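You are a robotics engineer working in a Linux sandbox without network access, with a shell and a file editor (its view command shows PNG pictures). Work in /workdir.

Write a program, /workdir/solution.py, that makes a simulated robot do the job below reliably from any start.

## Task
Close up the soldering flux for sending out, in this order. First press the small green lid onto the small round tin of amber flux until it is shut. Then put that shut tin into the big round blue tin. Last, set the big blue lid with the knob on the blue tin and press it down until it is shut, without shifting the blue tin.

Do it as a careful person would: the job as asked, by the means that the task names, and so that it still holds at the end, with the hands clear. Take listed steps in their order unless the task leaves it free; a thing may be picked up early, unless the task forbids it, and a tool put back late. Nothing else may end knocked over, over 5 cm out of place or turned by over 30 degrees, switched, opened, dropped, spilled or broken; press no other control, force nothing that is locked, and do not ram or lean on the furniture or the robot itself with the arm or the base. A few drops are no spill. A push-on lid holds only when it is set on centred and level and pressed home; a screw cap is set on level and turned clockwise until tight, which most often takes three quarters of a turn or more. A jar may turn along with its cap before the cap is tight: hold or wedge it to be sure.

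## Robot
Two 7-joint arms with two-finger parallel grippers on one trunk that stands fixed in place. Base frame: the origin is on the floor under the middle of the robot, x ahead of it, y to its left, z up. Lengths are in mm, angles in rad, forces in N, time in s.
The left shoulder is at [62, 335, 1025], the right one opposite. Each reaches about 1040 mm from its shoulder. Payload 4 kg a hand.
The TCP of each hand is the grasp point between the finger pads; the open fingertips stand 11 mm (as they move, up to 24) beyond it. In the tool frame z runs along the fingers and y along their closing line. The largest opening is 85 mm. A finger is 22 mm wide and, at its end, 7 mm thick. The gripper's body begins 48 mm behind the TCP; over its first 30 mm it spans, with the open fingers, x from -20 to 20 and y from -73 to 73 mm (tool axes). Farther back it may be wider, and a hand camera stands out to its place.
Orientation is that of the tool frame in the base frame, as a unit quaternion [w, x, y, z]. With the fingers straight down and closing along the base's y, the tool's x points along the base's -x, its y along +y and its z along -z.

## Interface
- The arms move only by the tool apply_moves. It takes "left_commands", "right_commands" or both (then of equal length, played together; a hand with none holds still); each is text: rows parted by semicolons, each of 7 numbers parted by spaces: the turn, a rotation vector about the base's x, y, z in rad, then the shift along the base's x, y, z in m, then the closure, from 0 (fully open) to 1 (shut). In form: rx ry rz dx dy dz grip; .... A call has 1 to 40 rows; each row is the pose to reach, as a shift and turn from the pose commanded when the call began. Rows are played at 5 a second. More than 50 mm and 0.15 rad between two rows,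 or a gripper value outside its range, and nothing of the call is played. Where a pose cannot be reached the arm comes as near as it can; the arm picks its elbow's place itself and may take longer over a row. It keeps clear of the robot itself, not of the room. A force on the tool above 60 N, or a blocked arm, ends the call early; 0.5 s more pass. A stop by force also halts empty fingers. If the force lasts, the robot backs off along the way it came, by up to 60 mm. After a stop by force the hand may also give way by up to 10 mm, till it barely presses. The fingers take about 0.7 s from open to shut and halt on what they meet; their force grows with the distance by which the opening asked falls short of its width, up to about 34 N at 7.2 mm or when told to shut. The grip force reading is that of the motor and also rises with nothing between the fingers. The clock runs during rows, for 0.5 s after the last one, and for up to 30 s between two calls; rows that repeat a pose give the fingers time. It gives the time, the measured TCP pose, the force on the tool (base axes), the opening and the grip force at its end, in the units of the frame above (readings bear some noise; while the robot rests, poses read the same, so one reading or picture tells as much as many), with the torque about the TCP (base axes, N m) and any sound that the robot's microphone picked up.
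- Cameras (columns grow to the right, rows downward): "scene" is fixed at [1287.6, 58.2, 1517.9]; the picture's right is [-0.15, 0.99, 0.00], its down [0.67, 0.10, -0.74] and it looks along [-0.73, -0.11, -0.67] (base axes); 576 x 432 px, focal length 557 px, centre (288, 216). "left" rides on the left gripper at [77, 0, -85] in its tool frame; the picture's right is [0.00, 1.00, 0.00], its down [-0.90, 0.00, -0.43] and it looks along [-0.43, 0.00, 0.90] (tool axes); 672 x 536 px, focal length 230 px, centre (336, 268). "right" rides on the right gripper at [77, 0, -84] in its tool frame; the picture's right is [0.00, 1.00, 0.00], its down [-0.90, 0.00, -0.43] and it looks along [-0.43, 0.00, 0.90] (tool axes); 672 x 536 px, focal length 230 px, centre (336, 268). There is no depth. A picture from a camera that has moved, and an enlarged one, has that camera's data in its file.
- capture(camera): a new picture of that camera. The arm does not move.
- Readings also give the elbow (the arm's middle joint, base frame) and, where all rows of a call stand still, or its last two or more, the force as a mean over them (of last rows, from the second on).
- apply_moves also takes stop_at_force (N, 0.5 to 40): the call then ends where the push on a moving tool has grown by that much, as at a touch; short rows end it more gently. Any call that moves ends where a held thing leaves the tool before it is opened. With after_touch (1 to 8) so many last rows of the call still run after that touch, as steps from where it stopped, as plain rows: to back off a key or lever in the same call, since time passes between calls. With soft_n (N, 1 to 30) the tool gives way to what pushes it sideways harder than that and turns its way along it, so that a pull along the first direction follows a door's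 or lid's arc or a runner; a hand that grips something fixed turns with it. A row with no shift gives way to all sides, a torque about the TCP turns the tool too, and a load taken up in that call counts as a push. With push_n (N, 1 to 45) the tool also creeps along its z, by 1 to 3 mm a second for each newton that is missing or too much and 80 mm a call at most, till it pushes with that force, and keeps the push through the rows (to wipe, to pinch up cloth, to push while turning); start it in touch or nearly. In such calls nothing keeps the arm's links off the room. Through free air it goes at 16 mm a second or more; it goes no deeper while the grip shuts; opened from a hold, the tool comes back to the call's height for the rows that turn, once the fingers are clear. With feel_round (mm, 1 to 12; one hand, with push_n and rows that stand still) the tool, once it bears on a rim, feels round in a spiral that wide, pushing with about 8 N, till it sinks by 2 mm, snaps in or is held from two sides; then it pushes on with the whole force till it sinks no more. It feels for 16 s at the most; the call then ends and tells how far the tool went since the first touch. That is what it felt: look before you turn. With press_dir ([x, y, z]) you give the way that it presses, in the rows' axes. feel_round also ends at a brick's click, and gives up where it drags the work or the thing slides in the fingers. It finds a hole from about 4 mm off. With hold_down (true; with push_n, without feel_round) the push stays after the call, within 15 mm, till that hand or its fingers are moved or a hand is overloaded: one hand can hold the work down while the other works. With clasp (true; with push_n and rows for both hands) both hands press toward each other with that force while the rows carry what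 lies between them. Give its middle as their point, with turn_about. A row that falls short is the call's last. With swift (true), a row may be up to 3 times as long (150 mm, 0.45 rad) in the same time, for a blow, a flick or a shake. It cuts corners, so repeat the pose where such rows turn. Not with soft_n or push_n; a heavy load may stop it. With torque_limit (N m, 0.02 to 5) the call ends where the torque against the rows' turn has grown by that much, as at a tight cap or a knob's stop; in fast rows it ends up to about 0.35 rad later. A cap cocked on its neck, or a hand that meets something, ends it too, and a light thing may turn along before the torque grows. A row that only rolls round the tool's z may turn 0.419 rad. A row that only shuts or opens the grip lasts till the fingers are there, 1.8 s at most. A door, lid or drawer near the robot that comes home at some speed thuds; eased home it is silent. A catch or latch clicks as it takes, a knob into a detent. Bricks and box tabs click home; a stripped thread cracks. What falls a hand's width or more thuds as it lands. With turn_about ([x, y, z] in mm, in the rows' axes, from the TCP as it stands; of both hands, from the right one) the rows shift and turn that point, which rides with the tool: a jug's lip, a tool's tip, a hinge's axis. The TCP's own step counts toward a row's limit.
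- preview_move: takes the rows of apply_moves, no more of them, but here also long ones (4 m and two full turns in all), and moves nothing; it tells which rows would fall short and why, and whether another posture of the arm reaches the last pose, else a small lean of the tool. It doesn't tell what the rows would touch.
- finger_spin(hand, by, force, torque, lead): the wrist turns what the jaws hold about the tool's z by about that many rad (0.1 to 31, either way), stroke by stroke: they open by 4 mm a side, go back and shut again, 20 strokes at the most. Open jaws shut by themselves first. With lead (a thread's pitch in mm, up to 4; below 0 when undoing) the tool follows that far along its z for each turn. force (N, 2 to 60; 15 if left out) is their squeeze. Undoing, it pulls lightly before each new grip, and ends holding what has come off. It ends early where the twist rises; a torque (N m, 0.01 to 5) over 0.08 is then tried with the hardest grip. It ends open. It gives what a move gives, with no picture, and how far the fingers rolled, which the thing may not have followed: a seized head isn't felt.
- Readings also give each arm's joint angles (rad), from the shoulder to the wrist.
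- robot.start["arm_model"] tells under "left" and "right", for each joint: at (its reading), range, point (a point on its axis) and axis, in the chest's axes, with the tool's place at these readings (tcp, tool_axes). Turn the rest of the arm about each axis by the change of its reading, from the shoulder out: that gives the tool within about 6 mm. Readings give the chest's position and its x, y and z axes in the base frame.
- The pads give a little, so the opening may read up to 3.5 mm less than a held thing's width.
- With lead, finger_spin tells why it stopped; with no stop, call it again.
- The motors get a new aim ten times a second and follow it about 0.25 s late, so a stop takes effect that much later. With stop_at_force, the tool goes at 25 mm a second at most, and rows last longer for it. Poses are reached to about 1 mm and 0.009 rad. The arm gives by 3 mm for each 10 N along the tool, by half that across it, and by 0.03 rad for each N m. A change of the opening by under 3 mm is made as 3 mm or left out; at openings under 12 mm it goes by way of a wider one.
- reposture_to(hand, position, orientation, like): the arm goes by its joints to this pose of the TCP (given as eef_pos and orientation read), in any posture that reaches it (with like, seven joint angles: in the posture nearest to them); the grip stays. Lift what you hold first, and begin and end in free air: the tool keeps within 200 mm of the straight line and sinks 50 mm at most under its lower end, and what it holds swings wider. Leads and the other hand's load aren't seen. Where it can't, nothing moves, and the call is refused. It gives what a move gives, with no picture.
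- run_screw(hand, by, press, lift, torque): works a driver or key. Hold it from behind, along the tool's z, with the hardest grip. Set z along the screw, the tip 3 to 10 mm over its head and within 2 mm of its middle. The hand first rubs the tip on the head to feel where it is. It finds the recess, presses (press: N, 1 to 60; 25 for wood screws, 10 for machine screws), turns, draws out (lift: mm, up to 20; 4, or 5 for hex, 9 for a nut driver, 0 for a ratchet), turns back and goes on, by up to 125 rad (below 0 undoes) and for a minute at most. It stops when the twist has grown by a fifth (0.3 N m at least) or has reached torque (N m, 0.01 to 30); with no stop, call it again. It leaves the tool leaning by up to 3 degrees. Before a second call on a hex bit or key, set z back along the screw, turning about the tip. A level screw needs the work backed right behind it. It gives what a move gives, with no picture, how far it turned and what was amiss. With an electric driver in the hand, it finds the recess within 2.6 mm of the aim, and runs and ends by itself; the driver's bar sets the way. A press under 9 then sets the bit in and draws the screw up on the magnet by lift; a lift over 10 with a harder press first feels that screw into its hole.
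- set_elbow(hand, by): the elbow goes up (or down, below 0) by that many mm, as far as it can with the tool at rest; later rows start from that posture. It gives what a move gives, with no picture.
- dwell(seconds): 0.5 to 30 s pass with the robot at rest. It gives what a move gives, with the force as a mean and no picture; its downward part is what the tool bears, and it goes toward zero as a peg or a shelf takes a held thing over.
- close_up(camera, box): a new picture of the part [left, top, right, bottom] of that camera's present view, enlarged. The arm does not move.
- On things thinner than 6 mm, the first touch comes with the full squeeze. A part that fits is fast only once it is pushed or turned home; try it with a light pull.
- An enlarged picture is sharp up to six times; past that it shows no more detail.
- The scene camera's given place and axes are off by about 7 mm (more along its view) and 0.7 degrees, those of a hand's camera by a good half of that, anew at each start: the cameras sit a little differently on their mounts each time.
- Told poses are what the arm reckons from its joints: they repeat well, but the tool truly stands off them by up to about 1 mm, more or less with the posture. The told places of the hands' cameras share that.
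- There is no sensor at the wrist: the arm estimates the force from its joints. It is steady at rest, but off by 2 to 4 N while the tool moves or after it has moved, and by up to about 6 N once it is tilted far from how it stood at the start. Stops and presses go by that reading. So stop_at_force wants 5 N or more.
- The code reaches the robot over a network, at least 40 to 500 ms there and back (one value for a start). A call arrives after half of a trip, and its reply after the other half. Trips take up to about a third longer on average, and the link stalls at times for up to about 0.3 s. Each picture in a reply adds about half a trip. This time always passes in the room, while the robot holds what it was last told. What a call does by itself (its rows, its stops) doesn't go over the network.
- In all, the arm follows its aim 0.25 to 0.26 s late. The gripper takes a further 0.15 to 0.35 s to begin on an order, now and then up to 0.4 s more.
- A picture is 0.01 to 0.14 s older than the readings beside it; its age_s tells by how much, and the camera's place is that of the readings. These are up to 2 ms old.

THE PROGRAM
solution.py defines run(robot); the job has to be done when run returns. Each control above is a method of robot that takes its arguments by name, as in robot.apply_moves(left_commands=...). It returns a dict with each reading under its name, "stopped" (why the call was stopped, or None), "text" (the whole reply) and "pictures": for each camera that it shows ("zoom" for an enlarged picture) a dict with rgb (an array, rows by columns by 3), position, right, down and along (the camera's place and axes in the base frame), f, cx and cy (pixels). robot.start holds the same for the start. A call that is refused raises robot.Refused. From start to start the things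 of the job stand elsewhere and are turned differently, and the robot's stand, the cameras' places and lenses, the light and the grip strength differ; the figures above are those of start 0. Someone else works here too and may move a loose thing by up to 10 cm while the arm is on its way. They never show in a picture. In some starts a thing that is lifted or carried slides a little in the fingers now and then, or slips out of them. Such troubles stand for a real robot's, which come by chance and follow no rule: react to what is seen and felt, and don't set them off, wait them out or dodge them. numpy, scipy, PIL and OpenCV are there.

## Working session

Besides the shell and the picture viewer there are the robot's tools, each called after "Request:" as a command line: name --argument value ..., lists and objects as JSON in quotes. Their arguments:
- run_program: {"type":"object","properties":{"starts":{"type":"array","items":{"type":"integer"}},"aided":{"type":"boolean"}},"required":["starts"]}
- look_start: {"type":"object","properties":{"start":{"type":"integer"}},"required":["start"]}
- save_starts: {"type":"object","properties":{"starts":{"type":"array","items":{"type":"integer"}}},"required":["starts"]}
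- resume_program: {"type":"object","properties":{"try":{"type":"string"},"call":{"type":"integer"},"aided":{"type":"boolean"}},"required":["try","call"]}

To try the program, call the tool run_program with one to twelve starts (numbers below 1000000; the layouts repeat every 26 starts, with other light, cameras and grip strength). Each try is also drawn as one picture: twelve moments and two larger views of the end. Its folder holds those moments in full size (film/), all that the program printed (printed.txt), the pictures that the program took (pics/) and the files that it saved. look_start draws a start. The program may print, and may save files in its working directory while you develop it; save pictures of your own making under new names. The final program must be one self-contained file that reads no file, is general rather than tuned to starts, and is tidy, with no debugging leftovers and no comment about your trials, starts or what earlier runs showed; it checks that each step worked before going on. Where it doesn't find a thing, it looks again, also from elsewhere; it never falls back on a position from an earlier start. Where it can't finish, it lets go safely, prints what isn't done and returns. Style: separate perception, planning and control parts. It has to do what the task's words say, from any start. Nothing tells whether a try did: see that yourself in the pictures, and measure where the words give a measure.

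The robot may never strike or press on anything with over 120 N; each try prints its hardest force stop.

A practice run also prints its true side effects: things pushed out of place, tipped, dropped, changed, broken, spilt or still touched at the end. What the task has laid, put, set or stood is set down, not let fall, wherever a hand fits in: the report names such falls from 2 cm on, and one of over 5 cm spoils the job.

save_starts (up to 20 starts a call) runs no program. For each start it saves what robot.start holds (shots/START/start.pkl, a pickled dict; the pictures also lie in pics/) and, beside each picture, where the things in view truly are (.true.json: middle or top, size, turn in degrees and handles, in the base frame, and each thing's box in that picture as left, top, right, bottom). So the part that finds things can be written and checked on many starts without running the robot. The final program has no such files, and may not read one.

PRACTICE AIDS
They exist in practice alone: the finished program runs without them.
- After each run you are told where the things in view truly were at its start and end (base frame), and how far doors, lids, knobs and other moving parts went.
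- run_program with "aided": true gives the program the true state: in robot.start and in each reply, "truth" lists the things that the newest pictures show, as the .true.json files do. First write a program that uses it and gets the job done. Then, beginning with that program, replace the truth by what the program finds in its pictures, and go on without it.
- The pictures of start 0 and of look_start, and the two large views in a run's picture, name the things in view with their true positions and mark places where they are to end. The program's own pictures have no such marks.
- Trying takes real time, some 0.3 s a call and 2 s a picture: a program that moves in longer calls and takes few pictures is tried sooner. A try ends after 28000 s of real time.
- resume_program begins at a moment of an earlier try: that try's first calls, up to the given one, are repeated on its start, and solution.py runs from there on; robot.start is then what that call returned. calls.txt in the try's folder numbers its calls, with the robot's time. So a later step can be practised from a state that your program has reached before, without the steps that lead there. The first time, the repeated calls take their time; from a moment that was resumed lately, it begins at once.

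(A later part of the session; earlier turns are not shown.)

```bash
cd /workdir; ls; ls dev src; wc -l src/*; cat src/a_head.py src/b_perception.py
```

```text
dev
m.png
pics
runs
shots
solution.py
src
start0
dev:
base.py
build.sh
cal.py
cal2.py
errs.py
exp_big.py
exp_hook.py
hook.py
lg.sh
mont.py
o.png
o2.png
seen.py
slide.py
src_v1
sum.py
t1.py
tilt.py

src:
a_head.py
b_perception.py
c_planning.py
d_control.py
e_job.py
   59 src/a_head.py
  271 src/b_perception.py
  114 src/c_planning.py
  153 src/d_control.py
  493 src/e_job.py
 1090 total
"""Shut the flux tin, put it into the blue tin, and shut the blue tin.

The right hand handles the small things, the left hand the big lid. Each hand leans
so that its camera looks straight down and its arm reaches far. Every thing is round:
it is located by fitting a circle to its edge in an enlarged hand-camera picture.

Lengths are in mm, forces in N, angles in rad, places in the robot's base frame.
"""
from contextlib import suppress
from dataclasses import dataclass

import cv2
import numpy as np
from scipy.optimize import least_squares
from scipy.spatial.transform import Rotation

UP = np.array([0.0, 0.0, 1.0])
BENCH = 760.0                                  # height of the bench top
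WORKSPACE = ((480.0, 1000.0), (-620.0, 620.0))  # x and y range that the hands can serve


@dataclass(frozen=True)
class Shape:
    """A round thing, and the circular edge by which it is seen from above."""
    name: str
    radius: float
    height: float
    edge_radius: float
    edge_height: float
    channel: tuple      # weights of R, G and B in which the edge stands out
    is_tin: bool        # stands level, and its edge is a bright line, not a coloured face's border
    support: float      # share of the edge that must be seen to believe in the thing


SMALL_LID = Shape("green lid", 29.0, 8.0, 28.9, 5.3, (-0.5, 1.0, -0.5), False, 0.55)
FLUX_TIN = Shape("flux tin", 27.0, 18.0, 26.5, 18.0, (0.0, 0.3, 0.7), True, 0.6)
BIG_LID = Shape("blue lid", 101.0, 34.0, 100.3, 14.0, (-0.7, -0.3, 1.0), False, 0.45)
BLUE_TIN = Shape("blue tin", 98.0, 85.0, 97.7, 85.0, (0.4, 0.4, 0.2), True, 0.4)

SMALL_SEAT = 13.0       # height of a lid's underside above the bench, once it lies on its tin
BIG_SEAT = 72.0
BLUE_TIN_FLOOR = 3.0
BIG_LID_FACE = 18.0     # height of the big lid's face around the knob
KNOB_WIDTH = 22.0


def unit(vector):
    return vector / np.linalg.norm(vector)


def apart(a, b):
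    """Horizontal distance of two points."""
    return float(np.hypot(a[0] - b[0], a[1] - b[1]))


def at_height(point, z):
    return np.array([point[0], point[1], z], float)


# ------------------------------------------------------------------ perception

@dataclass
class Sighting:
    """Where a thing is: the middle of its underside, and its axis."""
    foot: np.ndarray
    axis: np.ndarray
    support: float = 0.0    # share of its edge that was seen

    @property
    def tilt(self):
        return float(np.arccos(np.clip(self.axis[2], -1.0, 1.0)))


class View:
    """A picture with its camera's geometry; mount corrects the camera's told pose."""

    def __init__(self, picture, mount=np.zeros(6)):
        told = np.stack([picture["right"], picture["down"], picture["along"]], axis=1)
        self.rgb = picture["rgb"]
        self.axes = told @ Rotation.from_rotvec(mount[:3]).as_matrix()
        self.origin = picture["position"] + told @ mount[3:]
        self.focal = picture["f"]
        self.centre = np.array([picture["cx"], picture["cy"]])
        self.size = np.array(self.rgb.shape[1::-1])

    def project(self, points):
        local = (points - self.origin) @ self.axes
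        return self.centre + self.focal * local[..., :2] / np.maximum(local[..., 2:], 1.0)

    def on_plane(self, pixels, point, normal=UP):
        rays = np.c_[(pixels - self.centre) / self.focal, np.ones(len(pixels))] @ self.axes.T
        return self.origin + rays * ((point - self.origin) @ normal / (rays @ normal))[:, None]

    def sees(self, points):
        pixels = self.project(points)
        return np.all((pixels > 1) & (pixels < self.size - 1), axis=-1)

    def pixel_size(self, point):
        return max(float((point - self.origin) @ self.axes[:, 2]), 1.0) / self.focal

    def colours(self, points):
        """RGB values at a two-dimensional array of points."""
        pixels = np.clip(self.project(points) - 0.5, -1, 4000).astype(np.float32)
        return cv2.remap(self.rgb.astype(np.float32), pixels[..., 0], pixels[..., 1],
                         cv2.INTER_LINEAR, borderMode=cv2.BORDER_REPLICATE)


def level_grid(x_range, y_range, z, step):
    x, y = np.meshgrid(np.arange(*x_range, step), np.arange(*y_range, step), indexing="ij")
    return np.stack([x, y, np.full(x.shape, z)], axis=-1)


def spokes(axis, count):
    """Unit vectors all round an axis."""
    first = unit(np.cross([0.0, 1.0, 0.0], axis))
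    angles = np.linspace(0, 2 * np.pi, count, endpoint=False)[:, None]
    return np.cos(angles) * first + np.sin(angles) * np.cross(axis, first)


def bench_texture(view, grid):
    """The bench's fine pattern as seen from straight above, with shading removed."""
    grey = view.colours(grid).mean(axis=-1)
    detail = cv2.GaussianBlur(grey, (0, 0), 1.0) - cv2.GaussianBlur(grey, (0, 0), 5.0)
    detail /= np.sqrt(cv2.GaussianBlur(detail ** 2, (0, 0), 8.0)) + 0.5
    return np.clip(128 + 45 * detail * view.sees(grid), 0, 255).astype(np.uint8)


def matching_spots(first, second, limit):
    """Pairs of (row, column) at which two textures agree, up to limit cells apart."""
    window = (25, 25)
    corners = cv2.goodFeaturesToTrack(first, 500, 0.05, 12, blockSize=9)
    if corners is None:
        return np.zeros((0, 2, 2))
    tracked, _, _ = cv2.calcOpticalFlowPyrLK(first, second, corners, None,
                                             winSize=window, maxLevel=2)
    pairs = []
    for a, b in zip(corners[:, 0].tolist(), tracked[:, 0].tolist()):
        if apart(a, b) < limit:
            patches = cv2.getRectSubPix(first, window, a), cv2.getRectSubPix(second, window, b)
            if cv2.matchTemplate(*patches, cv2.TM_CCOEFF_NORMED)[0, 0] > 0.75:
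                pairs.append((a[::-1], b[::-1]))
    return np.array(pairs).reshape(-1, 2, 2)


def calibrate_mount(pictures):
    """How a hand camera truly sits (turn, shift), from views of the bench; None if unsure."""
    mount = np.zeros(6)
    x, y, _ = np.mean([picture["position"] for picture in pictures], axis=0)
    grid = level_grid((x - 250, x + 250), (y - 350, y + 350), BENCH, 1.0)
    for limit in (25.0, 3.0):
        views = [View(picture, mount) for picture in pictures]
        textures = [bench_texture(view, grid) for view in views]
        matches = []
        for j in range(len(views)):
            for i in range(j):
                cells = matching_spots(textures[i], textures[j], limit)
                spots = grid[0, 0] + np.pad(cells, ((0, 0), (0, 0), (0, 1)))
                matches.append((i, j, views[i].project(spots[:, 0]), views[j].project(spots[:, 1])))
        if sum(len(match[2]) for match in matches) < 100:
            return None

        def misfit(trial):
            tried = [View(picture, trial) for picture in pictures]
            return np.concatenate([tried[j].project(tried[i].on_plane(a, BENCH * UP)) - b
                                   for i, j, a, b in matches]).ravel()

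        for scale in (1.5, 0.25):
            mount = least_squares(misfit, mount, loss="cauchy", f_scale=scale,
                                  x_scale=[0.01] * 3 + [1.0] * 3).x
    plausible = np.linalg.norm(mount[:3]) < 0.05 and np.linalg.norm(mount[3:]) < 20
    return mount if plausible and np.median(np.abs(misfit(mount))) < 0.5 else None


def has_its_colour(view, shape, foot):
    """Whether the inside of a circle is coloured like that thing."""
    shares = np.linspace(0.25, 0.92, 8)[:, None, None]
    points = foot + shape.edge_height * UP + shape.edge_radius * shares * spokes(UP, 36)
    red, green, blue = view.colours(points)[view.sees(points)].T + 10
    if len(red) < 80:
        return False
    greenish = np.mean((green > 1.15 * red) & (green > 1.1 * blue))
    bluish = np.mean((blue > 1.4 * red) & (blue > 1.15 * green))
    amber = np.mean((red > 1.08 * green) & (green > 1.08 * blue) & (red > 1.3 * blue))
    glaring = np.mean((red > 225) & (red >= blue - 3))
    return {SMALL_LID: greenish > 0.3,
            FLUX_TIN: amber > 0.3 or (amber + glaring > 0.6 and greenish < 0.1),
            BIG_LID: bluish > 0.35,
            BLUE_TIN: bluish < 0.5}[shape]


def candidates(view, shape, level, region=WORKSPACE):
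    """Likely feet of a thing that stands on that level, best first."""
    step = min(shape.radius / 20, 2.0)
    pad = shape.edge_radius + 3 * step
    grid = level_grid(*[(low - pad, high + pad) for low, high in region],
                      level + shape.edge_height, step / 2)
    image = cv2.GaussianBlur(view.colours(grid), (0, 0), 1.0)
    slope = cv2.Sobel(image, -1, 0, 1) + 1j * cv2.Sobel(image, -1, 1, 0)
    direction = (slope ** 2).sum(axis=-1) / ((np.abs(slope) ** 2).sum(axis=-1) + 2500)
    direction *= view.sees(grid)
    span = np.arange(-int(2 * pad / step), int(2 * pad / step) + 1) * step / 2
    offset = span[:, None] + 1j * span[None, :]
    ring = np.exp(-0.5 * ((np.abs(offset) - shape.edge_radius) / (0.7 * step)) ** 2)
    kernel = ring * np.exp(2j * np.angle(offset)) / ring.sum()
    score = sum(cv2.filter2D(part(direction).astype(np.float32), -1, part(kernel),
                             borderType=cv2.BORDER_CONSTANT) for part in (np.real, np.imag))
    for k, (low, high) in enumerate(region):
        score[(grid[..., k] < low) | (grid[..., k] > high)] = 0
    peaks = np.argwhere((score > 0.12) & (score == cv2.dilate(score, np.ones((15, 15)))))
    peaks = sorted(map(tuple, peaks), key=lambda cell: -score[cell])[:30]
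    found = [Sighting(at_height(grid[cell], level), UP, float(score[cell])) for cell in peaks]
    return [sighting for sighting in found if has_its_colour(view, shape, sighting.foot)]


def hints(view, shape, levels):
    """Rough places of a thing in a view from afar, likeliest first."""
    found = [hint for level in levels for hint in candidates(view, shape, level)[:2]]
    return sorted(found, key=lambda hint: -hint.support)[:3]


def edge_pixels(view, shape, middle, axis, width, count):
    """The clearest edge point on each spoke, within that width of the expected circle."""
    step = view.pixel_size(middle) / 2
    reach = int(width / step) + 2
    radii = shape.edge_radius + step * np.arange(-reach - 12, reach + 13)
    outward = spokes(axis, count)
    points = middle + outward[:, None] * radii[:, None]
    profile = view.colours(points) @ np.float32(shape.channel)
    profile = cv2.GaussianBlur(profile, (9, 3), sigmaX=1.5, sigmaY=0.7)
    if shape.is_tin:
        gap = int(np.clip(0.9 / step, 4, 10))
        inner, outer = np.roll(profile, gap, axis=1), np.roll(profile, -gap, axis=1)
        response = profile - (inner + outer) / 2
        strength = profile - np.maximum(inner, outer)
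    else:
        response = strength = np.roll(profile, 3, axis=1) - np.roll(profile, -3, axis=1)
    rows = np.arange(count)
    best = 12 + np.argmax(np.where(strength > 5, response, 0)[:, 12:-12], axis=1)
    before, peak, after = (response[rows, best + k] for k in (-1, 0, 1))
    good = (strength[rows, best] > 5) & (peak >= before) & (peak > after)
    good &= view.sees(points[rows, best])
    shift = 0.5 * (before - after)[good] / (before - 2 * peak + after)[good]
    return view.project(middle + outward[good] * (radii[best[good]] + step * shift)[:, None])


def fit_edge(view, shape, guess, free):
    """Refine a sighting by the thing's edge: its place (free = 3), or its tilt too (5)."""
    count, width = 240, 4.0
    middle, axis = guess.foot + shape.edge_height * guess.axis, guess.axis
    values = np.r_[middle, axis[:2] / axis[2]]
    pixel = view.pixel_size(middle)
    tolerance = 0.12 + 0.6 * pixel

    def circle(trial):
        full = np.r_[trial, values[len(trial):]]
        return full[:3], unit(np.r_[full[3:], 1.0])

    def misfit(trial):
        centre, normal = circle(trial)
        radial = view.on_plane(pixels, centre, normal) - centre
        return np.linalg.norm(radial, axis=1) - shape.edge_radius

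    for band in (width, width / 2, max(width / 4, 3 * pixel)):
        pixels = edge_pixels(view, shape, *circle(values), band, count)
        if len(pixels) < count / 8:
            return Sighting(guess.foot, guess.axis, 0.0)
        for scale in (band / 3, tolerance):
            values[:free] = least_squares(misfit, values[:free], loss="cauchy", f_scale=scale,
                                          x_scale=[1, 1, 3, 0.1, 0.1][:free], max_nfev=40).x
    middle, axis = circle(values)
    support = np.sum(np.abs(misfit(values)) < 1.5 * tolerance) / count
    return Sighting(middle - shape.edge_height * axis, axis, float(support))


def measure(view, shape, guess):
    """Fit a thing's edge: level, unless a tilted circle suits the picture clearly better."""
    level = fit_edge(view, shape, Sighting(guess.foot, UP), free=3)
    if shape.is_tin:
        return level
    start = level if level.support > 0.3 else guess
    tilted = fit_edge(view, shape, start, free=5)
    clearly = tilted.tilt > 0.03 and tilted.support > level.support + 0.08
    return tilted if clearly else level


def find(view, shape, levels, region):
    """The best-supported sighting of a thing near one of these levels, or None."""
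    options = [option for level in levels for option in candidates(view, shape, level, region)[:3]]
    fits = [measure(view, shape, option) for option in options]
    fits = [fit for fit in fits
            if fit.support > shape.support and min(levels) - 20 < fit.foot[2] < max(levels) + 20]
    return max(fits, key=lambda fit: fit.support, default=None)


class Camera:
    """Takes the pictures of one camera and finds things in them."""

    def __init__(self, link, name):
        self.link, self.name = link, name
        self.mount = np.zeros(6)

    def picture(self):
        return self.link.call("capture", camera=self.name)["pictures"][self.name]

    def view(self):
        return View(self.picture(), self.mount)

    def enlarged(self, view, shape, sighting):
        """A new picture of the part of the view that holds the thing."""
        rim = sighting.foot + shape.edge_height * UP + (shape.radius + 10) * spokes(UP, 24)
        pixels = np.clip(view.project(rim), 0, view.size)
        low, high = pixels.min(axis=0), pixels.max(axis=0)
        half = view.size / 2 * max(np.max((high - low) / view.size), 1 / 6)
        middle = np.clip((low + high) / 2, half, view.size - half)
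        box = [int(round(value)) for value in (*(middle - half), *(middle + half))]
        reply = self.link.call("close_up", camera=self.name, box=box)
        return View(reply["pictures"]["zoom"], self.mount)

    def sharpen(self, view, shape, sighting):
        """Measure a thing again in an enlarged picture; None if its edge isn't there."""
        fit = measure(self.enlarged(view, shape, sighting), shape, sighting)
        return fit if fit.support > shape.support else None


def region_round(point, span):
    """The part of the workspace within a span of a point."""
    return [(max(low, value - span), min(high, value + span))
            for (low, high), value in zip(WORKSPACE, point)]
```

```bash
cd /workdir; cat src/c_planning.py src/d_control.py
```

```text
# -------------------------------------------------------------------- planning

LEANS = np.radians([25, 31, 37])    # the first is preferred; the others reach farther
CAMERA_AHEAD = 34.0                 # of the TCP, at the preferred lean
SAFE_HEIGHT = BENCH + 160.0         # a TCP this high passes over the shut blue tin


def ahead(heading):
    return np.array([np.cos(heading), np.sin(heading), 0.0])


def orientation(heading, lean=LEANS[0]):
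    """Fingers down and leaning toward the heading, closing across it, camera in front."""
    z = np.sin(lean) * ahead(heading) - np.cos(lean) * UP
    x = np.cos(lean) * ahead(heading) + np.sin(lean) * UP
    return Rotation.from_matrix(np.stack([x, np.cross(z, x), z], axis=1))


def heading_of(rotation):
    across = rotation.apply([0.0, 1.0, 0.0])
    return float(np.arctan2(across[0], -across[1]))


def lean_of(rotation):
    return float(np.arcsin(rotation.apply([1.0, 0.0, 0.0])[2]))


def finger_length(opening):
    """How far the fingertips stand beyond the TCP; they swing out as they close."""
    return np.sqrt(57.5 ** 2 - (opening / 2 - 5.5) ** 2) - 33.0


def fingertip(rotation, opening):
    """From the TCP to the middle between the lowest edges of the leaning fingers."""
    return rotation.apply([-11.0, 0.0, finger_length(opening)])


def hand_points(opening):
    """Points that fill the hand's outline, in the tool frame."""
    pad = opening / 2
    boxes = [((-11, 11), (pad, pad + 8), (0, finger_length(opening))),      # fingertip
             ((-12, 12), (pad, pad + 16), (-20, 0)),                        # finger
             ((-20, 20), (15, min(pad + 30, 73)), (-48, -20)),              # links
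             ((-20, 20), (0, 73), (-80, -48)),                              # knuckles
             ((-42, 42), (0, 45), (-190, -70)),                             # body
             ((42, 97), (0, 22), (-115, -72))]                              # camera
    half = np.vstack([np.stack(np.meshgrid(*[np.linspace(a, b, int((b - a) / 9) + 2)
                                             for a, b in box]), axis=-1).reshape(-1, 3)
                      for box in boxes])
    return np.vstack([half, half * [1, -1, 1]])


def clearance(points, obstacles):
    """Least distance from points to the obstacles, a {shape: sighting}; the blue tin is hollow."""
    least = np.inf
    for shape, sighting in obstacles.items():
        beside = np.linalg.norm(points[:, :2] - sighting.foot[:2], axis=1) - shape.radius
        beside = np.abs(beside) if shape is BLUE_TIN else np.maximum(beside, 0)
        above = np.maximum(points[:, 2] - sighting.foot[2] - shape.height, 0)
        least = min(least, np.hypot(beside, above).min())
    return least


class Reach:
    """What one arm can reach, from the robot's model of it."""

    def __init__(self, start, side):
        model = start["arm_model"][side]
        _, shoulder, _, elbow, _, wrist, _ = np.array(model["point"])
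        self.shoulder = shoulder + start["chest position"]
        self.length = np.linalg.norm(elbow - shoulder) + np.linalg.norm(wrist - elbow)
        self.hand = np.linalg.norm(model["tcp"] - wrist)
        # The way round the vertical that takes the last joint away from its nearer end.
        self.roll_sense = -np.sign(model["axis"][6][2] * model["at"][6])

    def outward(self, point):
        return float(np.arctan2(point[1] - self.shoulder[1], point[0] - self.shoulder[0]))

    def spare(self, tcp, rotation):
        wrist = tcp - rotation.apply([0.0, 0.0, self.hand])
        return self.length - np.linalg.norm(wrist - self.shoulder)

    def choose(self, stops, opening, obstacles, leans=LEANS, wish=None):
        """The orientation with room and reach to spare at all stops; None if there is none.

        stops(rotation) gives the TCP places that the hand takes with that orientation.
        """
        outline = hand_points(opening)
        outward = self.outward(stops(orientation(0.0))[0])
        best, least = None, np.inf
        for rank, lean in enumerate(leans):
            for heading in outward + np.radians(np.arange(-100, 101, 5)):
                rotation = orientation(heading, lean)
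                places, turned = stops(rotation), rotation.apply(outline)
                spare = min(self.spare(place, rotation) for place in places)
                room = min(clearance(place + turned, obstacles) for place in places)
                off = heading - outward if wish is None else 3 * np.sin(heading - wish)
                cost = (rank + off ** 2 + (max(20 - spare, 0) / 8) ** 2
                        + (max(22 - room, 0) / 8) ** 2)
                if spare > 3 and room > 3 and cost < least:
                    best, least = rotation, cost
        return best


def way_is_clear(start, goal, opening, load, obstacles):
    """Whether the hand and its load (points in the tool frame) pass on the straight way."""
    (p0, r0), (p1, r1) = start, goal
    outline = np.vstack([hand_points(opening), load])
    turn = (r1 * r0.inv()).as_rotvec()
    return all(clearance(p0 + share * (p1 - p0)
                         + (Rotation.from_rotvec(share * turn) * r0).apply(outline), obstacles) > 6
               for share in np.linspace(0, 1, 25))


# --------------------------------------------------------------------- control

FULL_OPENING = 85.0
TOUCH_FORCE = 6.0
PRESS_FORCES = (10, 17, 24, 31, 38, 45)
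PRESS_SLANT = 0.3   # the loaded arm gives way forward by this share of its give in height


class Setback(Exception):
    """A step went wrong; a fresh look and another attempt may mend it."""


class Link:
    """Calls the robot, keeps its newest readings, and listens for lids that snap on or pop off."""

    def __init__(self, robot):
        self.robot = robot
        self.start = self.readings = robot.start
        self.snapped = False

    def call(self, control, **arguments):
        try:
            reply = getattr(self.robot, control)(**arguments)
        except self.robot.Refused as refusal:
            raise Setback(f"{control} was refused ({refusal})") from refusal
        if control == "apply_moves":
            self.readings = reply
        for line in reply["text"].splitlines():
            if line.startswith("heard") and ("snap" in line or "pop" in line):
                self.snapped = line.rfind("snap") > line.rfind("pop")
        return reply


class Arm:
    """Moves one hand, and keeps track of the pose that it was last told to take."""

    def __init__(self, link, side):
        self.link, self.side = link, side
        self.reach = Reach(link.start, side)
        self.asked_opening = FULL_OPENING
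        self.aim, self.aim_rotation = self.position, self.rotation

    def reading(self, name):
        return self.link.readings[f"{self.side}_{name}"]

    @property
    def position(self):
        return np.array(self.reading("eef_pos"), float)

    @property
    def rotation(self):
        w, x, y, z = self.reading("orientation")
        return Rotation.from_quat([x, y, z, w])

    @property
    def force(self):
        return np.array(self.reading("contact_force"), float)

    @property
    def opening(self):
        return float(self.reading("gripper_width"))

    def play(self, shares, shift=np.zeros(3), turn=np.zeros(3), **options):
        """Play one row for each share of a shift and turn; returns why it stopped, or None."""
        closure = 1 - self.asked_opening / FULL_OPENING
        rows = ";".join(" ".join(f"{value:.5f}" for value in (*share * turn, *share * shift / 1000,
                                                              closure)) for share in shares)
        reply = self.link.call("apply_moves", **{f"{self.side}_commands": rows}, **options)
        self.aim = self.aim + shares[-1] * shift
        self.aim_rotation = Rotation.from_rotvec(shares[-1] * turn) * self.aim_rotation
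        if reply["stopped"] or "out of reach" in reply["text"]:
            self.forget_aim()
            return reply["stopped"] or "out of reach"
        return None

    def forget_aim(self):
        self.aim, self.aim_rotation = self.position, self.rotation

    def move(self, place, rotation=None, pace=30.0):
        """Go straight to a pose through free air, easing in and out; pace is in mm a row."""
        shift = place - self.aim
        turn = np.zeros(3) if rotation is None else (rotation * self.aim_rotation.inv()).as_rotvec()
        steps = max(np.linalg.norm(shift) / pace, np.linalg.norm(turn) / (0.004 * pace))
        count = int(np.ceil(np.pi / 2 * steps)) + 1
        if count > 39:
            self.move(self.aim + shift / 2, Rotation.from_rotvec(turn / 2) * self.aim_rotation, pace)
            self.move(place, rotation, pace)
            return
        shares = (1 - np.cos(np.pi * np.minimum(np.arange(1, count + 2) / count, 1))) / 2
        stop = self.play(shares, shift, turn)
        if stop:
            raise Setback(f"the {self.side} hand was stopped on its way ({stop})")

    def rise_to(self, z, pace=30.0):
        if self.aim[2] < z - 1:
            self.move(at_height(self.aim, z), pace=pace)

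    def set_opening(self, opening):
        if opening != self.asked_opening:
            self.asked_opening = opening
            self.play([0.0] * 5)

    def lower_until_touch(self, z, pace=2.5):
        """Sink toward a height; returns whether something was touched on the way."""
        start, rotation = self.aim, self.aim_rotation
        drop = start[2] - z
        count = int(np.clip(np.ceil(drop / pace), 2, 37))
        shares = np.minimum(np.arange(1, count + 3) / count, 1)
        stop = self.play(shares, -drop * UP, stop_at_force=TOUCH_FORCE)
        if stop and "force on the tool changed" not in stop:
            raise Setback(f"the {self.side} hand was stopped on its way down ({stop})")
        if stop:
            self.aim, self.aim_rotation = at_height(start, self.position[2]), rotation
        return bool(stop)

    def line_up(self, point, target):
        """Sink till a point of the tool frame is at the target, more finely than one move does.

        The arm ignores shifts under a millimetre, so each correction rides on a step down.
        """
        def error():
            return target - self.position - self.rotation.apply(point)

        for attempt in range(3):
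            if attempt:
                self.move(self.aim + 5 * UP, pace=4.0)
            for gap in (2.5, 0.0):
                self.move(self.aim + error() * [0.7, 0.7, 1.0] + gap * UP, pace=4.0)
            if np.hypot(*error()[:2]) < 0.3:
                break

    def press(self, enough):
        """From a touch, press straight down harder and harder till enough(force), then ease off.

        Sideways force is steered away at each stage, so that the work is not shifted.
        """
        direction = unit(-UP - PRESS_SLANT * ahead(heading_of(self.rotation)))
        options = {"press_dir": direction.round(4).tolist()}
        ramp = np.minimum(np.arange(1, 8) / 3, 1)
        idle = self.force

        def push(force):
            sideways = np.clip(0.3 * (self.force - idle), -2.5, 2.5) * [1, 1, 0]
            return self.play(ramp, sideways, push_n=force, **options)

        for force in PRESS_FORCES:
            if push(force) or enough(force):
                break
        push(2)
        self.play(ramp, 12 * UP)
        self.forget_aim()
```

```bash
cd /workdir; cat src/e_job.py; cat dev/build.sh dev/hook.py
```

```text
# ------------------------------------------------------------------------- job

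ATTEMPTS = 10
SMALL_OPENING = 69.0    # of the fingers round the small lid
KNOB_OPENING = 46.0
HEADROOM = 9.0          # of a carried lid over its tin's rim
HOOK_DIP = np.radians(9)
LEVELS = {SMALL_LID: (BENCH, BENCH + SMALL_SEAT), FLUX_TIN: (BENCH,),
          BIG_LID: (BENCH, BENCH + BIG_SEAT), BLUE_TIN: (BENCH,)}


def lies_at(sighting, level):
    return abs(sighting.foot[2] - level) < 5.0 and sighting.tilt < 0.06


@dataclass
class Load:
    """A lid in the hand: its foot and axis in the tool frame."""
    shape: Shape
    foot: np.ndarray
    axis: np.ndarray
    below: float = 0.0      # how far what hangs under it (the shut tin) reaches down

    def outline(self):
        return self.foot - self.below * self.axis + self.shape.radius * spokes(self.axis, 48)


class Worker:
    """One arm's skills: looking for things, taking them, setting them on and pressing them."""

    def __init__(self, link, side, known):
        self.link = link
        self.arm = Arm(link, side)
        self.camera = Camera(link, side)
        self.scene = Camera(link, "scene")
        self.known = known      # the newest sighting of each thing, shared by both arms
        self.calibrated = False
        self.load = None
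        self.free_spot = None   # where a load can be set down again

    # ---- moving about

    def obstacles(self, *ignored):
        return {shape: seen for shape, seen in self.known.items() if shape not in ignored}

    def home(self):
        return np.array([620.0, 1.25 * self.arm.reach.shoulder[1], BENCH + 250])

    def get_ready(self):
        """Roll the hand round so that its camera is in front, ahead of its own shoulder."""
        arm = self.arm
        halfway = heading_of(arm.rotation) + arm.reach.roll_sense * np.pi / 2
        arm.move((arm.aim + self.home()) / 2, orientation(halfway, LEANS[0] / 2))
        arm.move(self.home(), orientation(0.0))

    def withdraw(self):
        self.arm.rise_to(SAFE_HEIGHT)
        self.arm.move(self.home(), orientation(0.0))

    def go_over(self, place, rotation):
        """Go to a pose or over it, at the least height at which the way is clear."""
        arm = self.arm
        load = self.load.outline() if self.load else np.zeros((0, 3))
        for z in np.arange(max(arm.aim[2], place[2]), BENCH + 300, 8.0):
            if way_is_clear((at_height(arm.aim, z), arm.aim_rotation),
                            (at_height(place, z), rotation), arm.opening, load, self.known):
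                arm.rise_to(z, self.pace())
                break
        arm.move(at_height(place, max(arm.aim[2], place[2])), rotation, self.pace())

    def travel(self, place, rotation):
        self.go_over(place, rotation)
        if self.arm.aim[2] > place[2] + 1:
            self.arm.move(place, pace=self.pace())

    def pace(self):
        return 18.0 if self.load else 30.0

    def hover(self, point, z):
        """Bring the camera over a point, or as near as the arm reaches."""
        reach = self.arm.reach
        heading = reach.outward(point)
        rotation = orientation(heading)
        place = at_height(point - CAMERA_AHEAD * ahead(heading), z)
        while reach.spare(place, rotation) < 15:
            place -= 10 * ahead(heading)
        self.arm.rise_to(SAFE_HEIGHT)
        self.arm.move(place, rotation)

    # ---- looking

    def calibrate(self, point):
        """Find how the hand's camera sits, from views of the bench round a point."""
        arm = self.arm
        heading = arm.reach.outward(point)
        place = at_height(point, BENCH + 180)
        while arm.reach.spare(place, orientation(heading)) < 70:
            place -= 10 * ahead(heading)
        pictures = []
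        for side in (1, -1):
            for across, roll in ((50, 1.0), (50, 0.0), (-50, 0.0), (-50, -1.0)):
                shifted = place + side * across * np.cross(UP, ahead(heading))
                arm.move(shifted, orientation(heading) * Rotation.from_rotvec([0, 0, side * roll]))
                pictures.append(self.camera.picture())
            mount = calibrate_mount(pictures)
            if mount is not None:
                self.camera.mount, self.calibrated = mount, True
                return
        raise Setback(f"the {arm.side} camera could not be calibrated")

    def look(self, shape, near=None, span=250.0):
        """Look for a thing from where the hand is; None if it is not seen."""
        view = self.camera.view()
        region = region_round(view.origin if near is None else near, span)
        sighting = find(view, shape, LEVELS[shape], region)
        sighting = sighting and self.camera.sharpen(view, shape, sighting)
        if sighting:
            self.known[shape] = sighting
        if shape is not BLUE_TIN and BLUE_TIN in self.known:
            tin = find(view, BLUE_TIN, (BENCH,), region_round(self.known[BLUE_TIN].foot, 130))
            if tin and apart(tin.foot, self.known[BLUE_TIN].foot) > 6:
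                self.known[BLUE_TIN] = tin
        return sighting

    def glimpse(self, shape):
        """Roughly where a tin has gone that is no longer in its place."""
        old = self.known.pop(shape)
        for hint in hints(self.scene.view(), shape, LEVELS[shape]):
            if apart(hint.foot, old.foot) < 140:
                self.known[shape] = hint
                return hint
        raise Setback(f"the {shape.name} is no longer where it was")

    def places_to_look(self, shape):
        """Where it was last seen, then where the room's camera suggests, then all along."""
        if shape in self.known:
            yield self.known.pop(shape).foot, SAFE_HEIGHT
        self.withdraw()
        for hint in hints(self.scene.view(), shape, LEVELS[shape]):
            yield hint.foot, SAFE_HEIGHT
        side = np.sign(self.arm.reach.shoulder[1])
        for x, y in ((650, 450), (800, 300), (650, 200), (750, 50), (620, -50)):
            yield np.array([x, side * y, BENCH]), BENCH + 230

    def search(self, shape):
        """Find a thing, with an empty hand."""
        near = shape in self.known and apart(self.known[shape].foot, self.arm.aim) < 80
        sighting = self.look(shape) if near else None
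        places = self.places_to_look(shape)
        while sighting is None:
            place = next(places, None)
            if place is None:
                raise Setback(f"the {shape.name} was not found")
            self.hover(*place)
            sighting = self.look(shape, span=300.0)
        return sighting

    def check_load(self):
        """Measure how the lid lies in the fingers now."""
        arm, load = self.arm, self.load
        view = self.camera.view()
        guess = Sighting(arm.position + arm.rotation.apply(load.foot), arm.rotation.apply(load.axis))
        seen = self.camera.sharpen(view, load.shape, guess)
        if seen is None:
            levels = guess.foot[2] - np.array([0.0, 8.0])
            seen = find(view, load.shape, levels, region_round(guess.foot, 25))
            seen = seen and self.camera.sharpen(view, load.shape, seen)
        if seen is None or not self.grips():
            raise Setback(f"the {load.shape.name} is not in the fingers as it should be")
        load.foot = arm.rotation.inv().apply(seen.foot - arm.position)
        load.axis = arm.rotation.inv().apply(seen.axis)

    def grips(self):
        width = KNOB_WIDTH if self.load.shape is BIG_LID else 2 * SMALL_LID.radius
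        return width - 6 < self.arm.opening < width + 3

    def in_blue_tin(self, sighting):
        return (BLUE_TIN in self.known
                and apart(sighting.foot, self.known[BLUE_TIN].foot) < BLUE_TIN.radius - 20)

    # ---- handling

    def approach(self, shape, tip_at, opening, ignored=()):
        """Come to rest just over a known thing, following it if it has been moved.

        tip_at(sighting, rotation) tells where the fingertips are to go; returns the sighting.
        """
        arm = self.arm
        sighting = self.known[shape]

        def stops(rotation):
            place = tip_at(sighting, rotation) - fingertip(rotation, opening)
            return [place, place + 45 * UP]

        arm.set_opening(opening)
        for _ in range(5):
            wish = np.arctan2(sighting.axis[1], sighting.axis[0]) if sighting.tilt > 0.1 else None
            rotation = arm.reach.choose(stops, opening, self.obstacles(shape, *ignored), wish=wish)
            if rotation is None:
                raise Setback(f"the hand cannot get at the {shape.name}")
            self.travel(stops(rotation)[1], rotation)
            sighting = self.search(shape)
            if np.linalg.norm(stops(rotation)[1] - arm.aim) < 6:
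                top = sighting.foot[2] + shape.height
                arm.move(at_height(stops(rotation)[0], top + 8 - fingertip(rotation, opening)[2]),
                         rotation, pace=15.0)
                return sighting
        raise Setback(f"the {shape.name} does not stay in place")

    def take(self, shape, ignored=()):
        """Grip a lid (the small one by its rim, the big one by its knob) as low as it goes."""
        arm = self.arm
        opening, width = ((KNOB_OPENING, KNOB_WIDTH) if shape is BIG_LID
                          else (SMALL_OPENING, 2 * shape.radius))

        def tip_at(sighting, rotation):
            if shape is BIG_LID:
                tip, back = sighting.foot + BIG_LID_FACE * sighting.axis, 4.5
            else:
                floor = BENCH + BLUE_TIN_FLOOR * self.in_blue_tin(sighting)
                tip = at_height(sighting.foot + 4 * sighting.axis, floor)
                back = 2.5 + 0.2 * (sighting.foot[2] - floor)
            return tip - back * ahead(heading_of(rotation))

        sighting = self.approach(shape, tip_at, opening, ignored)
        rotation = arm.aim_rotation
        lowest = (tip_at(sighting, rotation) - fingertip(rotation, opening))[2]
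        if not arm.lower_until_touch(lowest - 14) or abs(arm.position[2] - lowest) > 5:
            raise Setback(f"the fingers did not come down round the {shape.name}")
        growth = (fingertip(rotation, opening) - fingertip(rotation, width))[2]
        arm.move(arm.aim + (growth + 0.3) * UP)
        arm.set_opening(width - 12)
        inverse = arm.rotation.inv()
        self.load = Load(shape, inverse.apply(sighting.foot - arm.position),
                         inverse.apply(sighting.axis))
        if self.free_spot is None or lies_at(sighting, BENCH):
            self.free_spot = at_height(sighting.foot, BENCH)
        del self.known[shape]
        self.check_load()
        return sighting

    def load_place(self, foot, rotation):
        """The TCP place that puts the held lid's foot at a point."""
        return foot - rotation.apply(self.load.foot)

    def level_lean(self):
        """The lean at which the held lid is level."""
        return float(np.arctan2(self.load.axis[0], -self.load.axis[2]))

    def carry_pose(self, feet, ignored=()):
        """An orientation in which the held lid is level at all places feet(rotation)."""
        rotation = self.arm.reach.choose(
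            lambda rotation: [self.load_place(foot, rotation) for foot in feet(rotation)],
            SMALL_OPENING, self.obstacles(*ignored), leans=[self.level_lean()])
        if rotation is None:
            raise Setback(f"the {self.load.shape.name} cannot be brought there level")
        return rotation

    def let_go(self):
        """Open the fingers and lift them off."""
        arm, load = self.arm, self.load
        foot = arm.position + arm.rotation.apply(load.foot)
        self.known[load.shape] = Sighting(foot if self.grips() else at_height(foot, BENCH), UP)
        self.load = None
        arm.set_opening(KNOB_OPENING if load.shape is BIG_LID else SMALL_OPENING)
        arm.rise_to(arm.aim[2] + 45)

    def hold_over(self, tin_shape, aside):
        """Bring the held lid level over its tin; returns the middle of the tin's rim.

        aside(rotation) leads from the tin to where the lid does not hide it from the camera.
        """
        arm = self.arm
        for _ in range(6):
            tin = self.known[tin_shape]
            over = at_height(tin.foot, BENCH + tin_shape.height + HEADROOM)
            rotation = self.carry_pose(lambda rotation: [over - 20 * UP, over + aside(rotation)],
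                                       [tin_shape])
            self.travel(self.load_place(over + aside(rotation), rotation), rotation)
            seen = self.look(tin_shape)
            if seen is None:
                self.glimpse(tin_shape)
            elif apart(seen.foot, tin.foot) < 12:
                arm.move(self.load_place(at_height(seen.foot, over[2]), rotation), pace=self.pace())
                self.check_load()
                if abs(self.level_lean() - lean_of(rotation)) < 0.04:
                    return seen.foot + tin_shape.height * UP
        raise Setback(f"the {self.load.shape.name} could not be brought over the {tin_shape.name}")

    def hook_over(self, rim):
        """Dip the lid's near edge behind the rim, slide it up to the tin, and level it there."""
        arm = self.arm
        level = arm.aim_rotation
        forward = ahead(heading_of(level))
        dipped = orientation(heading_of(level), lean_of(level) + HOOK_DIP)
        for along, above, rotation in ((-3.5, HEADROOM, dipped), (-3.5, 1.2, dipped),
                                       (1.5, 1.2, dipped), (2.0, -2.5, level)):
            foot = rim + along * forward + above * UP
            arm.move(self.load_place(foot, rotation), rotation, pace=6.0)

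    def set_on(self, tin_shape, seat, aside):
        """Set the held lid on its tin, centred and level, and let go."""
        arm, load = self.arm, self.load
        self.link.snapped = False
        for _ in range(4):
            rim = self.hold_over(tin_shape, aside)
            seated = self.load_place(rim + (seat - tin_shape.height) * UP, arm.aim_rotation)[2]
            if tin_shape is FLUX_TIN:
                self.hook_over(rim)
            else:
                arm.line_up(load.foot, rim + 2.5 * UP)
            touched = arm.lower_until_touch(seated - 10, pace=1.2)
            if self.link.snapped or (touched and abs(arm.position[2] - seated) < 2.8):
                self.let_go()
                return
            arm.rise_to(seated + tin_shape.height - seat + HEADROOM, pace=10.0)
        raise Setback(f"the {load.shape.name} did not go onto the {tin_shape.name}")

    def press_home(self, shape, seat, ignored=()):
        """Press a seated lid's middle with shut fingers, harder and harder till it has snapped."""
        arm = self.arm

        def tip_at(sighting, _):
            return at_height(sighting.foot, BENCH + seat + shape.height)

        sighting = self.approach(shape, tip_at, 0.0, ignored)
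        if not lies_at(sighting, BENCH + seat):
            return
        top = (tip_at(sighting, None) - fingertip(arm.aim_rotation, 0.0))[2]
        if arm.lower_until_touch(top - 12) and abs(arm.position[2] - top) < 5:
            arm.press(lambda force: force > 20 and self.link.snapped)
        arm.rise_to(top + 45)

    def set_back(self):
        """Set the load down on the free spot."""
        arm, load = self.arm, self.load
        rotation = orientation(heading_of(arm.aim_rotation),
                               np.clip(self.level_lean(), LEANS[0], LEANS[-1]))
        lowest = rotation.apply(load.outline())[:, 2].min()
        place = at_height(self.load_place(self.free_spot, rotation), BENCH - lowest)
        self.travel(place + 18 * UP, rotation)
        arm.lower_until_touch(place[2] - 15)

    def recover(self):
        """After a setback: set down what is still held, and rise."""
        self.arm.play([0.0] * 2)
        if self.load:
            with suppress(Setback):
                if self.grips():
                    self.set_back()
            self.let_go()
        self.arm.rise_to(SAFE_HEIGHT)


class Job:
    """The three steps, each tried till it is seen to have worked."""

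    def __init__(self, robot):
        self.link = Link(robot)
        self.known = {}
        self.right = Worker(self.link, "right", self.known)
        self.left = Worker(self.link, "left", self.known)
        self.flux_shut = self.flux_packed = self.blue_shut = False

    def prepare(self):
        view = View(self.link.start["pictures"]["scene"])
        for shape in LEVELS:
            for hint in hints(view, shape, (BENCH,))[:1]:
                self.known[shape] = hint
        self.left.get_ready()
        self.right.get_ready()

    def calibrate(self, hand, beside):
        """Calibrate a hand's camera over the bench beside the blue tin, unless that is done."""
        if not hand.calibrated:
            tin = self.known.get(BLUE_TIN)
            middle = tin.foot if tin else np.array([np.mean(WORKSPACE[0]), 0.0, BENCH])
            hand.calibrate(middle + [0.0, beside, 0.0])

    def shut_flux_tin(self):
        """The flux tin counts as known only while it stands open."""
        hand = self.right
        if not hand.load:
            if lies_at(hand.search(SMALL_LID), BENCH):
                hand.search(FLUX_TIN)
            if FLUX_TIN in self.known:
                hand.take(SMALL_LID)
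        if hand.load:
            hand.set_on(FLUX_TIN, SMALL_SEAT, lambda rotation: -45 * ahead(heading_of(rotation)))
            del self.known[FLUX_TIN]
        hand.press_home(SMALL_LID, SMALL_SEAT)
        self.flux_shut = True

    def lift_flux_tin(self):
        """Lift the flux tin by its lid; returns whether it came along, so that the lid holds."""
        hand, arm = self.right, self.right.arm
        if hand.search(SMALL_LID).foot[2] < BENCH + 5:
            return False
        lid = hand.take(SMALL_LID)
        hand.load.below = SMALL_SEAT
        arm.rise_to(arm.aim[2] + 14, pace=8.0)
        hand.go_over(arm.aim - 45 * ahead(heading_of(arm.aim_rotation)), arm.aim_rotation)
        if hand.look(FLUX_TIN, lid.foot, span=50.0):
            hand.load.below = 0.0
            return False
        return True

    def pack_flux_tin(self):
        hand, arm = self.right, self.right.arm
        level = BENCH + BLUE_TIN_FLOOR + SMALL_SEAT
        for _ in range(5):
            tin = self.known[BLUE_TIN]
            inside = at_height(tin.foot, level) + 8 * ahead(arm.reach.outward(tin.foot))
            over = inside + (BLUE_TIN.height + 14) * UP
            rotation = hand.carry_pose(lambda _: [inside, over])
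            hand.travel(hand.load_place(over, rotation), rotation)
            seen = hand.look(BLUE_TIN)
            if seen is None:
                hand.glimpse(BLUE_TIN)
            elif apart(seen.foot, tin.foot) < 4:
                break
        else:
            raise Setback("the blue tin does not stay in place")
        hand.check_load()
        floor = hand.load_place(inside, rotation)[2]
        if not arm.lower_until_touch(floor - 14, pace=4.5) or abs(arm.position[2] - floor) > 9:
            raise Setback("the flux tin did not come down on the blue tin's floor")
        hand.let_go()
        lid = hand.search(SMALL_LID)
        if not (lies_at(lid, level) and hand.in_blue_tin(lid)):
            raise Setback("the flux tin does not stand in the blue tin")
        del self.known[SMALL_LID]
        self.flux_packed = True

    def flux_steps(self):
        self.calibrate(self.right, -260.0)
        if not self.right.load:
            self.right.search(BLUE_TIN)
        if not self.flux_shut:
            self.shut_flux_tin()
        self.flux_shut = self.lift_flux_tin()
        if self.flux_shut:
            self.pack_flux_tin()

    def shut_blue_tin(self):
        hand = self.left
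        self.calibrate(hand, 160.0)
        lid = hand.search(BIG_LID)
        if not self.link.snapped:
            if lies_at(lid, BENCH):
                hand.search(BLUE_TIN)
            hand.take(BIG_LID)
            back = unit(at_height(hand.free_spot - self.known[BLUE_TIN].foot, 0.0))
            hand.set_on(BLUE_TIN, BIG_SEAT, lambda _: 140 * back)
        hand.press_home(BIG_LID, BIG_SEAT, [BLUE_TIN])
        if not (self.link.snapped and lies_at(hand.search(BIG_LID), BENCH + BIG_SEAT)):
            raise Setback("the blue lid did not snap shut")
        self.blue_shut = True

    @staticmethod
    def persist(worker, step, done):
        """Repeat a step till done(), then take the hand away."""
        for _ in range(ATTEMPTS):
            try:
                step()
            except Setback as setback:
                print(f"Setback: {setback}.")
                with suppress(Setback):
                    worker.recover()
            if done():
                break
        for way_out in (worker.recover, worker.withdraw):
            with suppress(Setback):
                way_out()

    def run(self):
        self.prepare()
        self.persist(self.right, self.flux_steps, lambda: self.flux_packed)
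        if self.flux_packed:
            self.link.snapped = False
            self.persist(self.left, self.shut_blue_tin, lambda: self.blue_shut)


def run(robot):
    job = Job(robot)
    try:
        job.run()
    except Setback as setback:
        print(f"Gave up: {setback}.")
    undone = [text for done, text in ((job.flux_shut, "shutting the flux tin"),
                                      (job.flux_packed, "putting it into the blue tin"),
                                      (job.blue_shut, "shutting the blue tin")) if not done]
    print("Not done: " + ", ".join(undone) + "." if undone else "All three steps are done.")
#!/bin/bash
cd /workdir; cat src/[a-e]_*.py > solution.py
if [ "$1" != final ]; then cat dev/hook.py >> solution.py; fi
python3 -c "import ast;ast.parse(open('solution.py').read())" && wc -l solution.py


# ---- development logging (not part of the final program)
import sys as _sys, pickle as _pickle, inspect as _inspect
np.set_printoptions(precision=2, suppress=True, linewidth=220)
_LOG = open('log.txt', 'w'); _TRUE = {}; _SEEN = []
_N = {'green lid': 'flux tin lid', 'flux tin': 'flux tin', 'blue lid': 'lid', 'blue tin': 'spares tin'}
def _log(*a): print(*a, file=_LOG, flush=True)
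def _who():
    return '<'.join([f.function for f in _inspect.stack(0)[2:9] if f.function not in ('play', 'w', 'call', '<lambda>', 'persist', 'run', '_run', 'flux_steps')][:3])
class _Spy:
    def __init__(s, robot): s._r = robot; s.n = 0; s.start = robot.start; s.Refused = robot.Refused; s.note(robot.start)
    def note(s, r):
        for t in r.get('truth') or []:
            if t['name'] in _N.values():
                old = _TRUE.get(t['name'])
                _TRUE[t['name']] = t
    def __getattr__(s, name):
        def call(**kw):
            r = getattr(s._r, name)(**kw); s.n += 1; s.note(r)
            if name == 'apply_moves':
                n = 'left' if 'left_commands' in kw else 'right'
                ex = [l[:110] for l in r['text'].split('\n') if not l.startswith(('left_', 'right_', 'chest', 'time_s', 'left joints allow', 'right joints allow', 'stops so far'))]
                ex = ['touch' if 'force on the tool changed' in l else l for l in ex]
                _log('#%d t%.0f' % (s.n, r['time_s']), _who(), n[0], r[n + '_eef_pos'], 'F', r[n + '_contact_force'], 'w', r[n + '_gripper_width'], 'j', np.round(r[n + '_joint angles'], 1).tolist()[3:], kw.get('push_n', ''), ex or '')
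            elif 'heard' in r['text']: _log('   heard in', name, r['text'][-200:])
            return r
        return call
_sharpen = Camera.sharpen; _enl = Camera.enlarged
def _e(self, view, shape, sighting):
    v = _enl(self, view, shape, sighting); self._v = v
    return v
def _s(self, view, shape, sighting):
    r = _sharpen(self, view, shape, sighting); t = _TRUE.get(_N[shape.name])
    tr = None if t is None else np.r_[t['centre'][:2], t['centre'][2] - shape.height / 2]
    _SEEN.append(dict(shape=shape.name, view=self._v.__dict__, wide=view.__dict__, guess=(sighting.foot, sighting.axis), true=t, who=_who(), n=self.link.robot.n))
    _log('   see', _who(), shape.name, 'NONE' if r is None else '%s tilt %.1f sup %.2f' % (r.foot, np.degrees(r.tilt), r.support), '' if t is None or r is None else 'err %s truetilt %s' % (r.foot - tr, t['tilt']))
    return r
Camera.sharpen = _s; Camera.enlarged = _e
_cal = calibrate_mount
def calibrate_mount(p):
    m = _cal(p); _log('   mount', None if m is None else (np.degrees(m[:3]), m[3:])); return m
_lu = Arm.line_up
def _l(self, point, target):
    _lu(self, point, target); _log('   lined up err', self.position + self.rotation.apply(point) - target)
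Arm.line_up = _l
_print = print
def print(*a, **k):
    _print(*a, **k)
    if 'file' not in k: _print('>>>', *a, file=_LOG, flush=True)
_run = run
def run(robot):
    try: _run(_Spy(robot))
    finally: _pickle.dump(_SEEN, open('seen.pkl', 'wb'))
```

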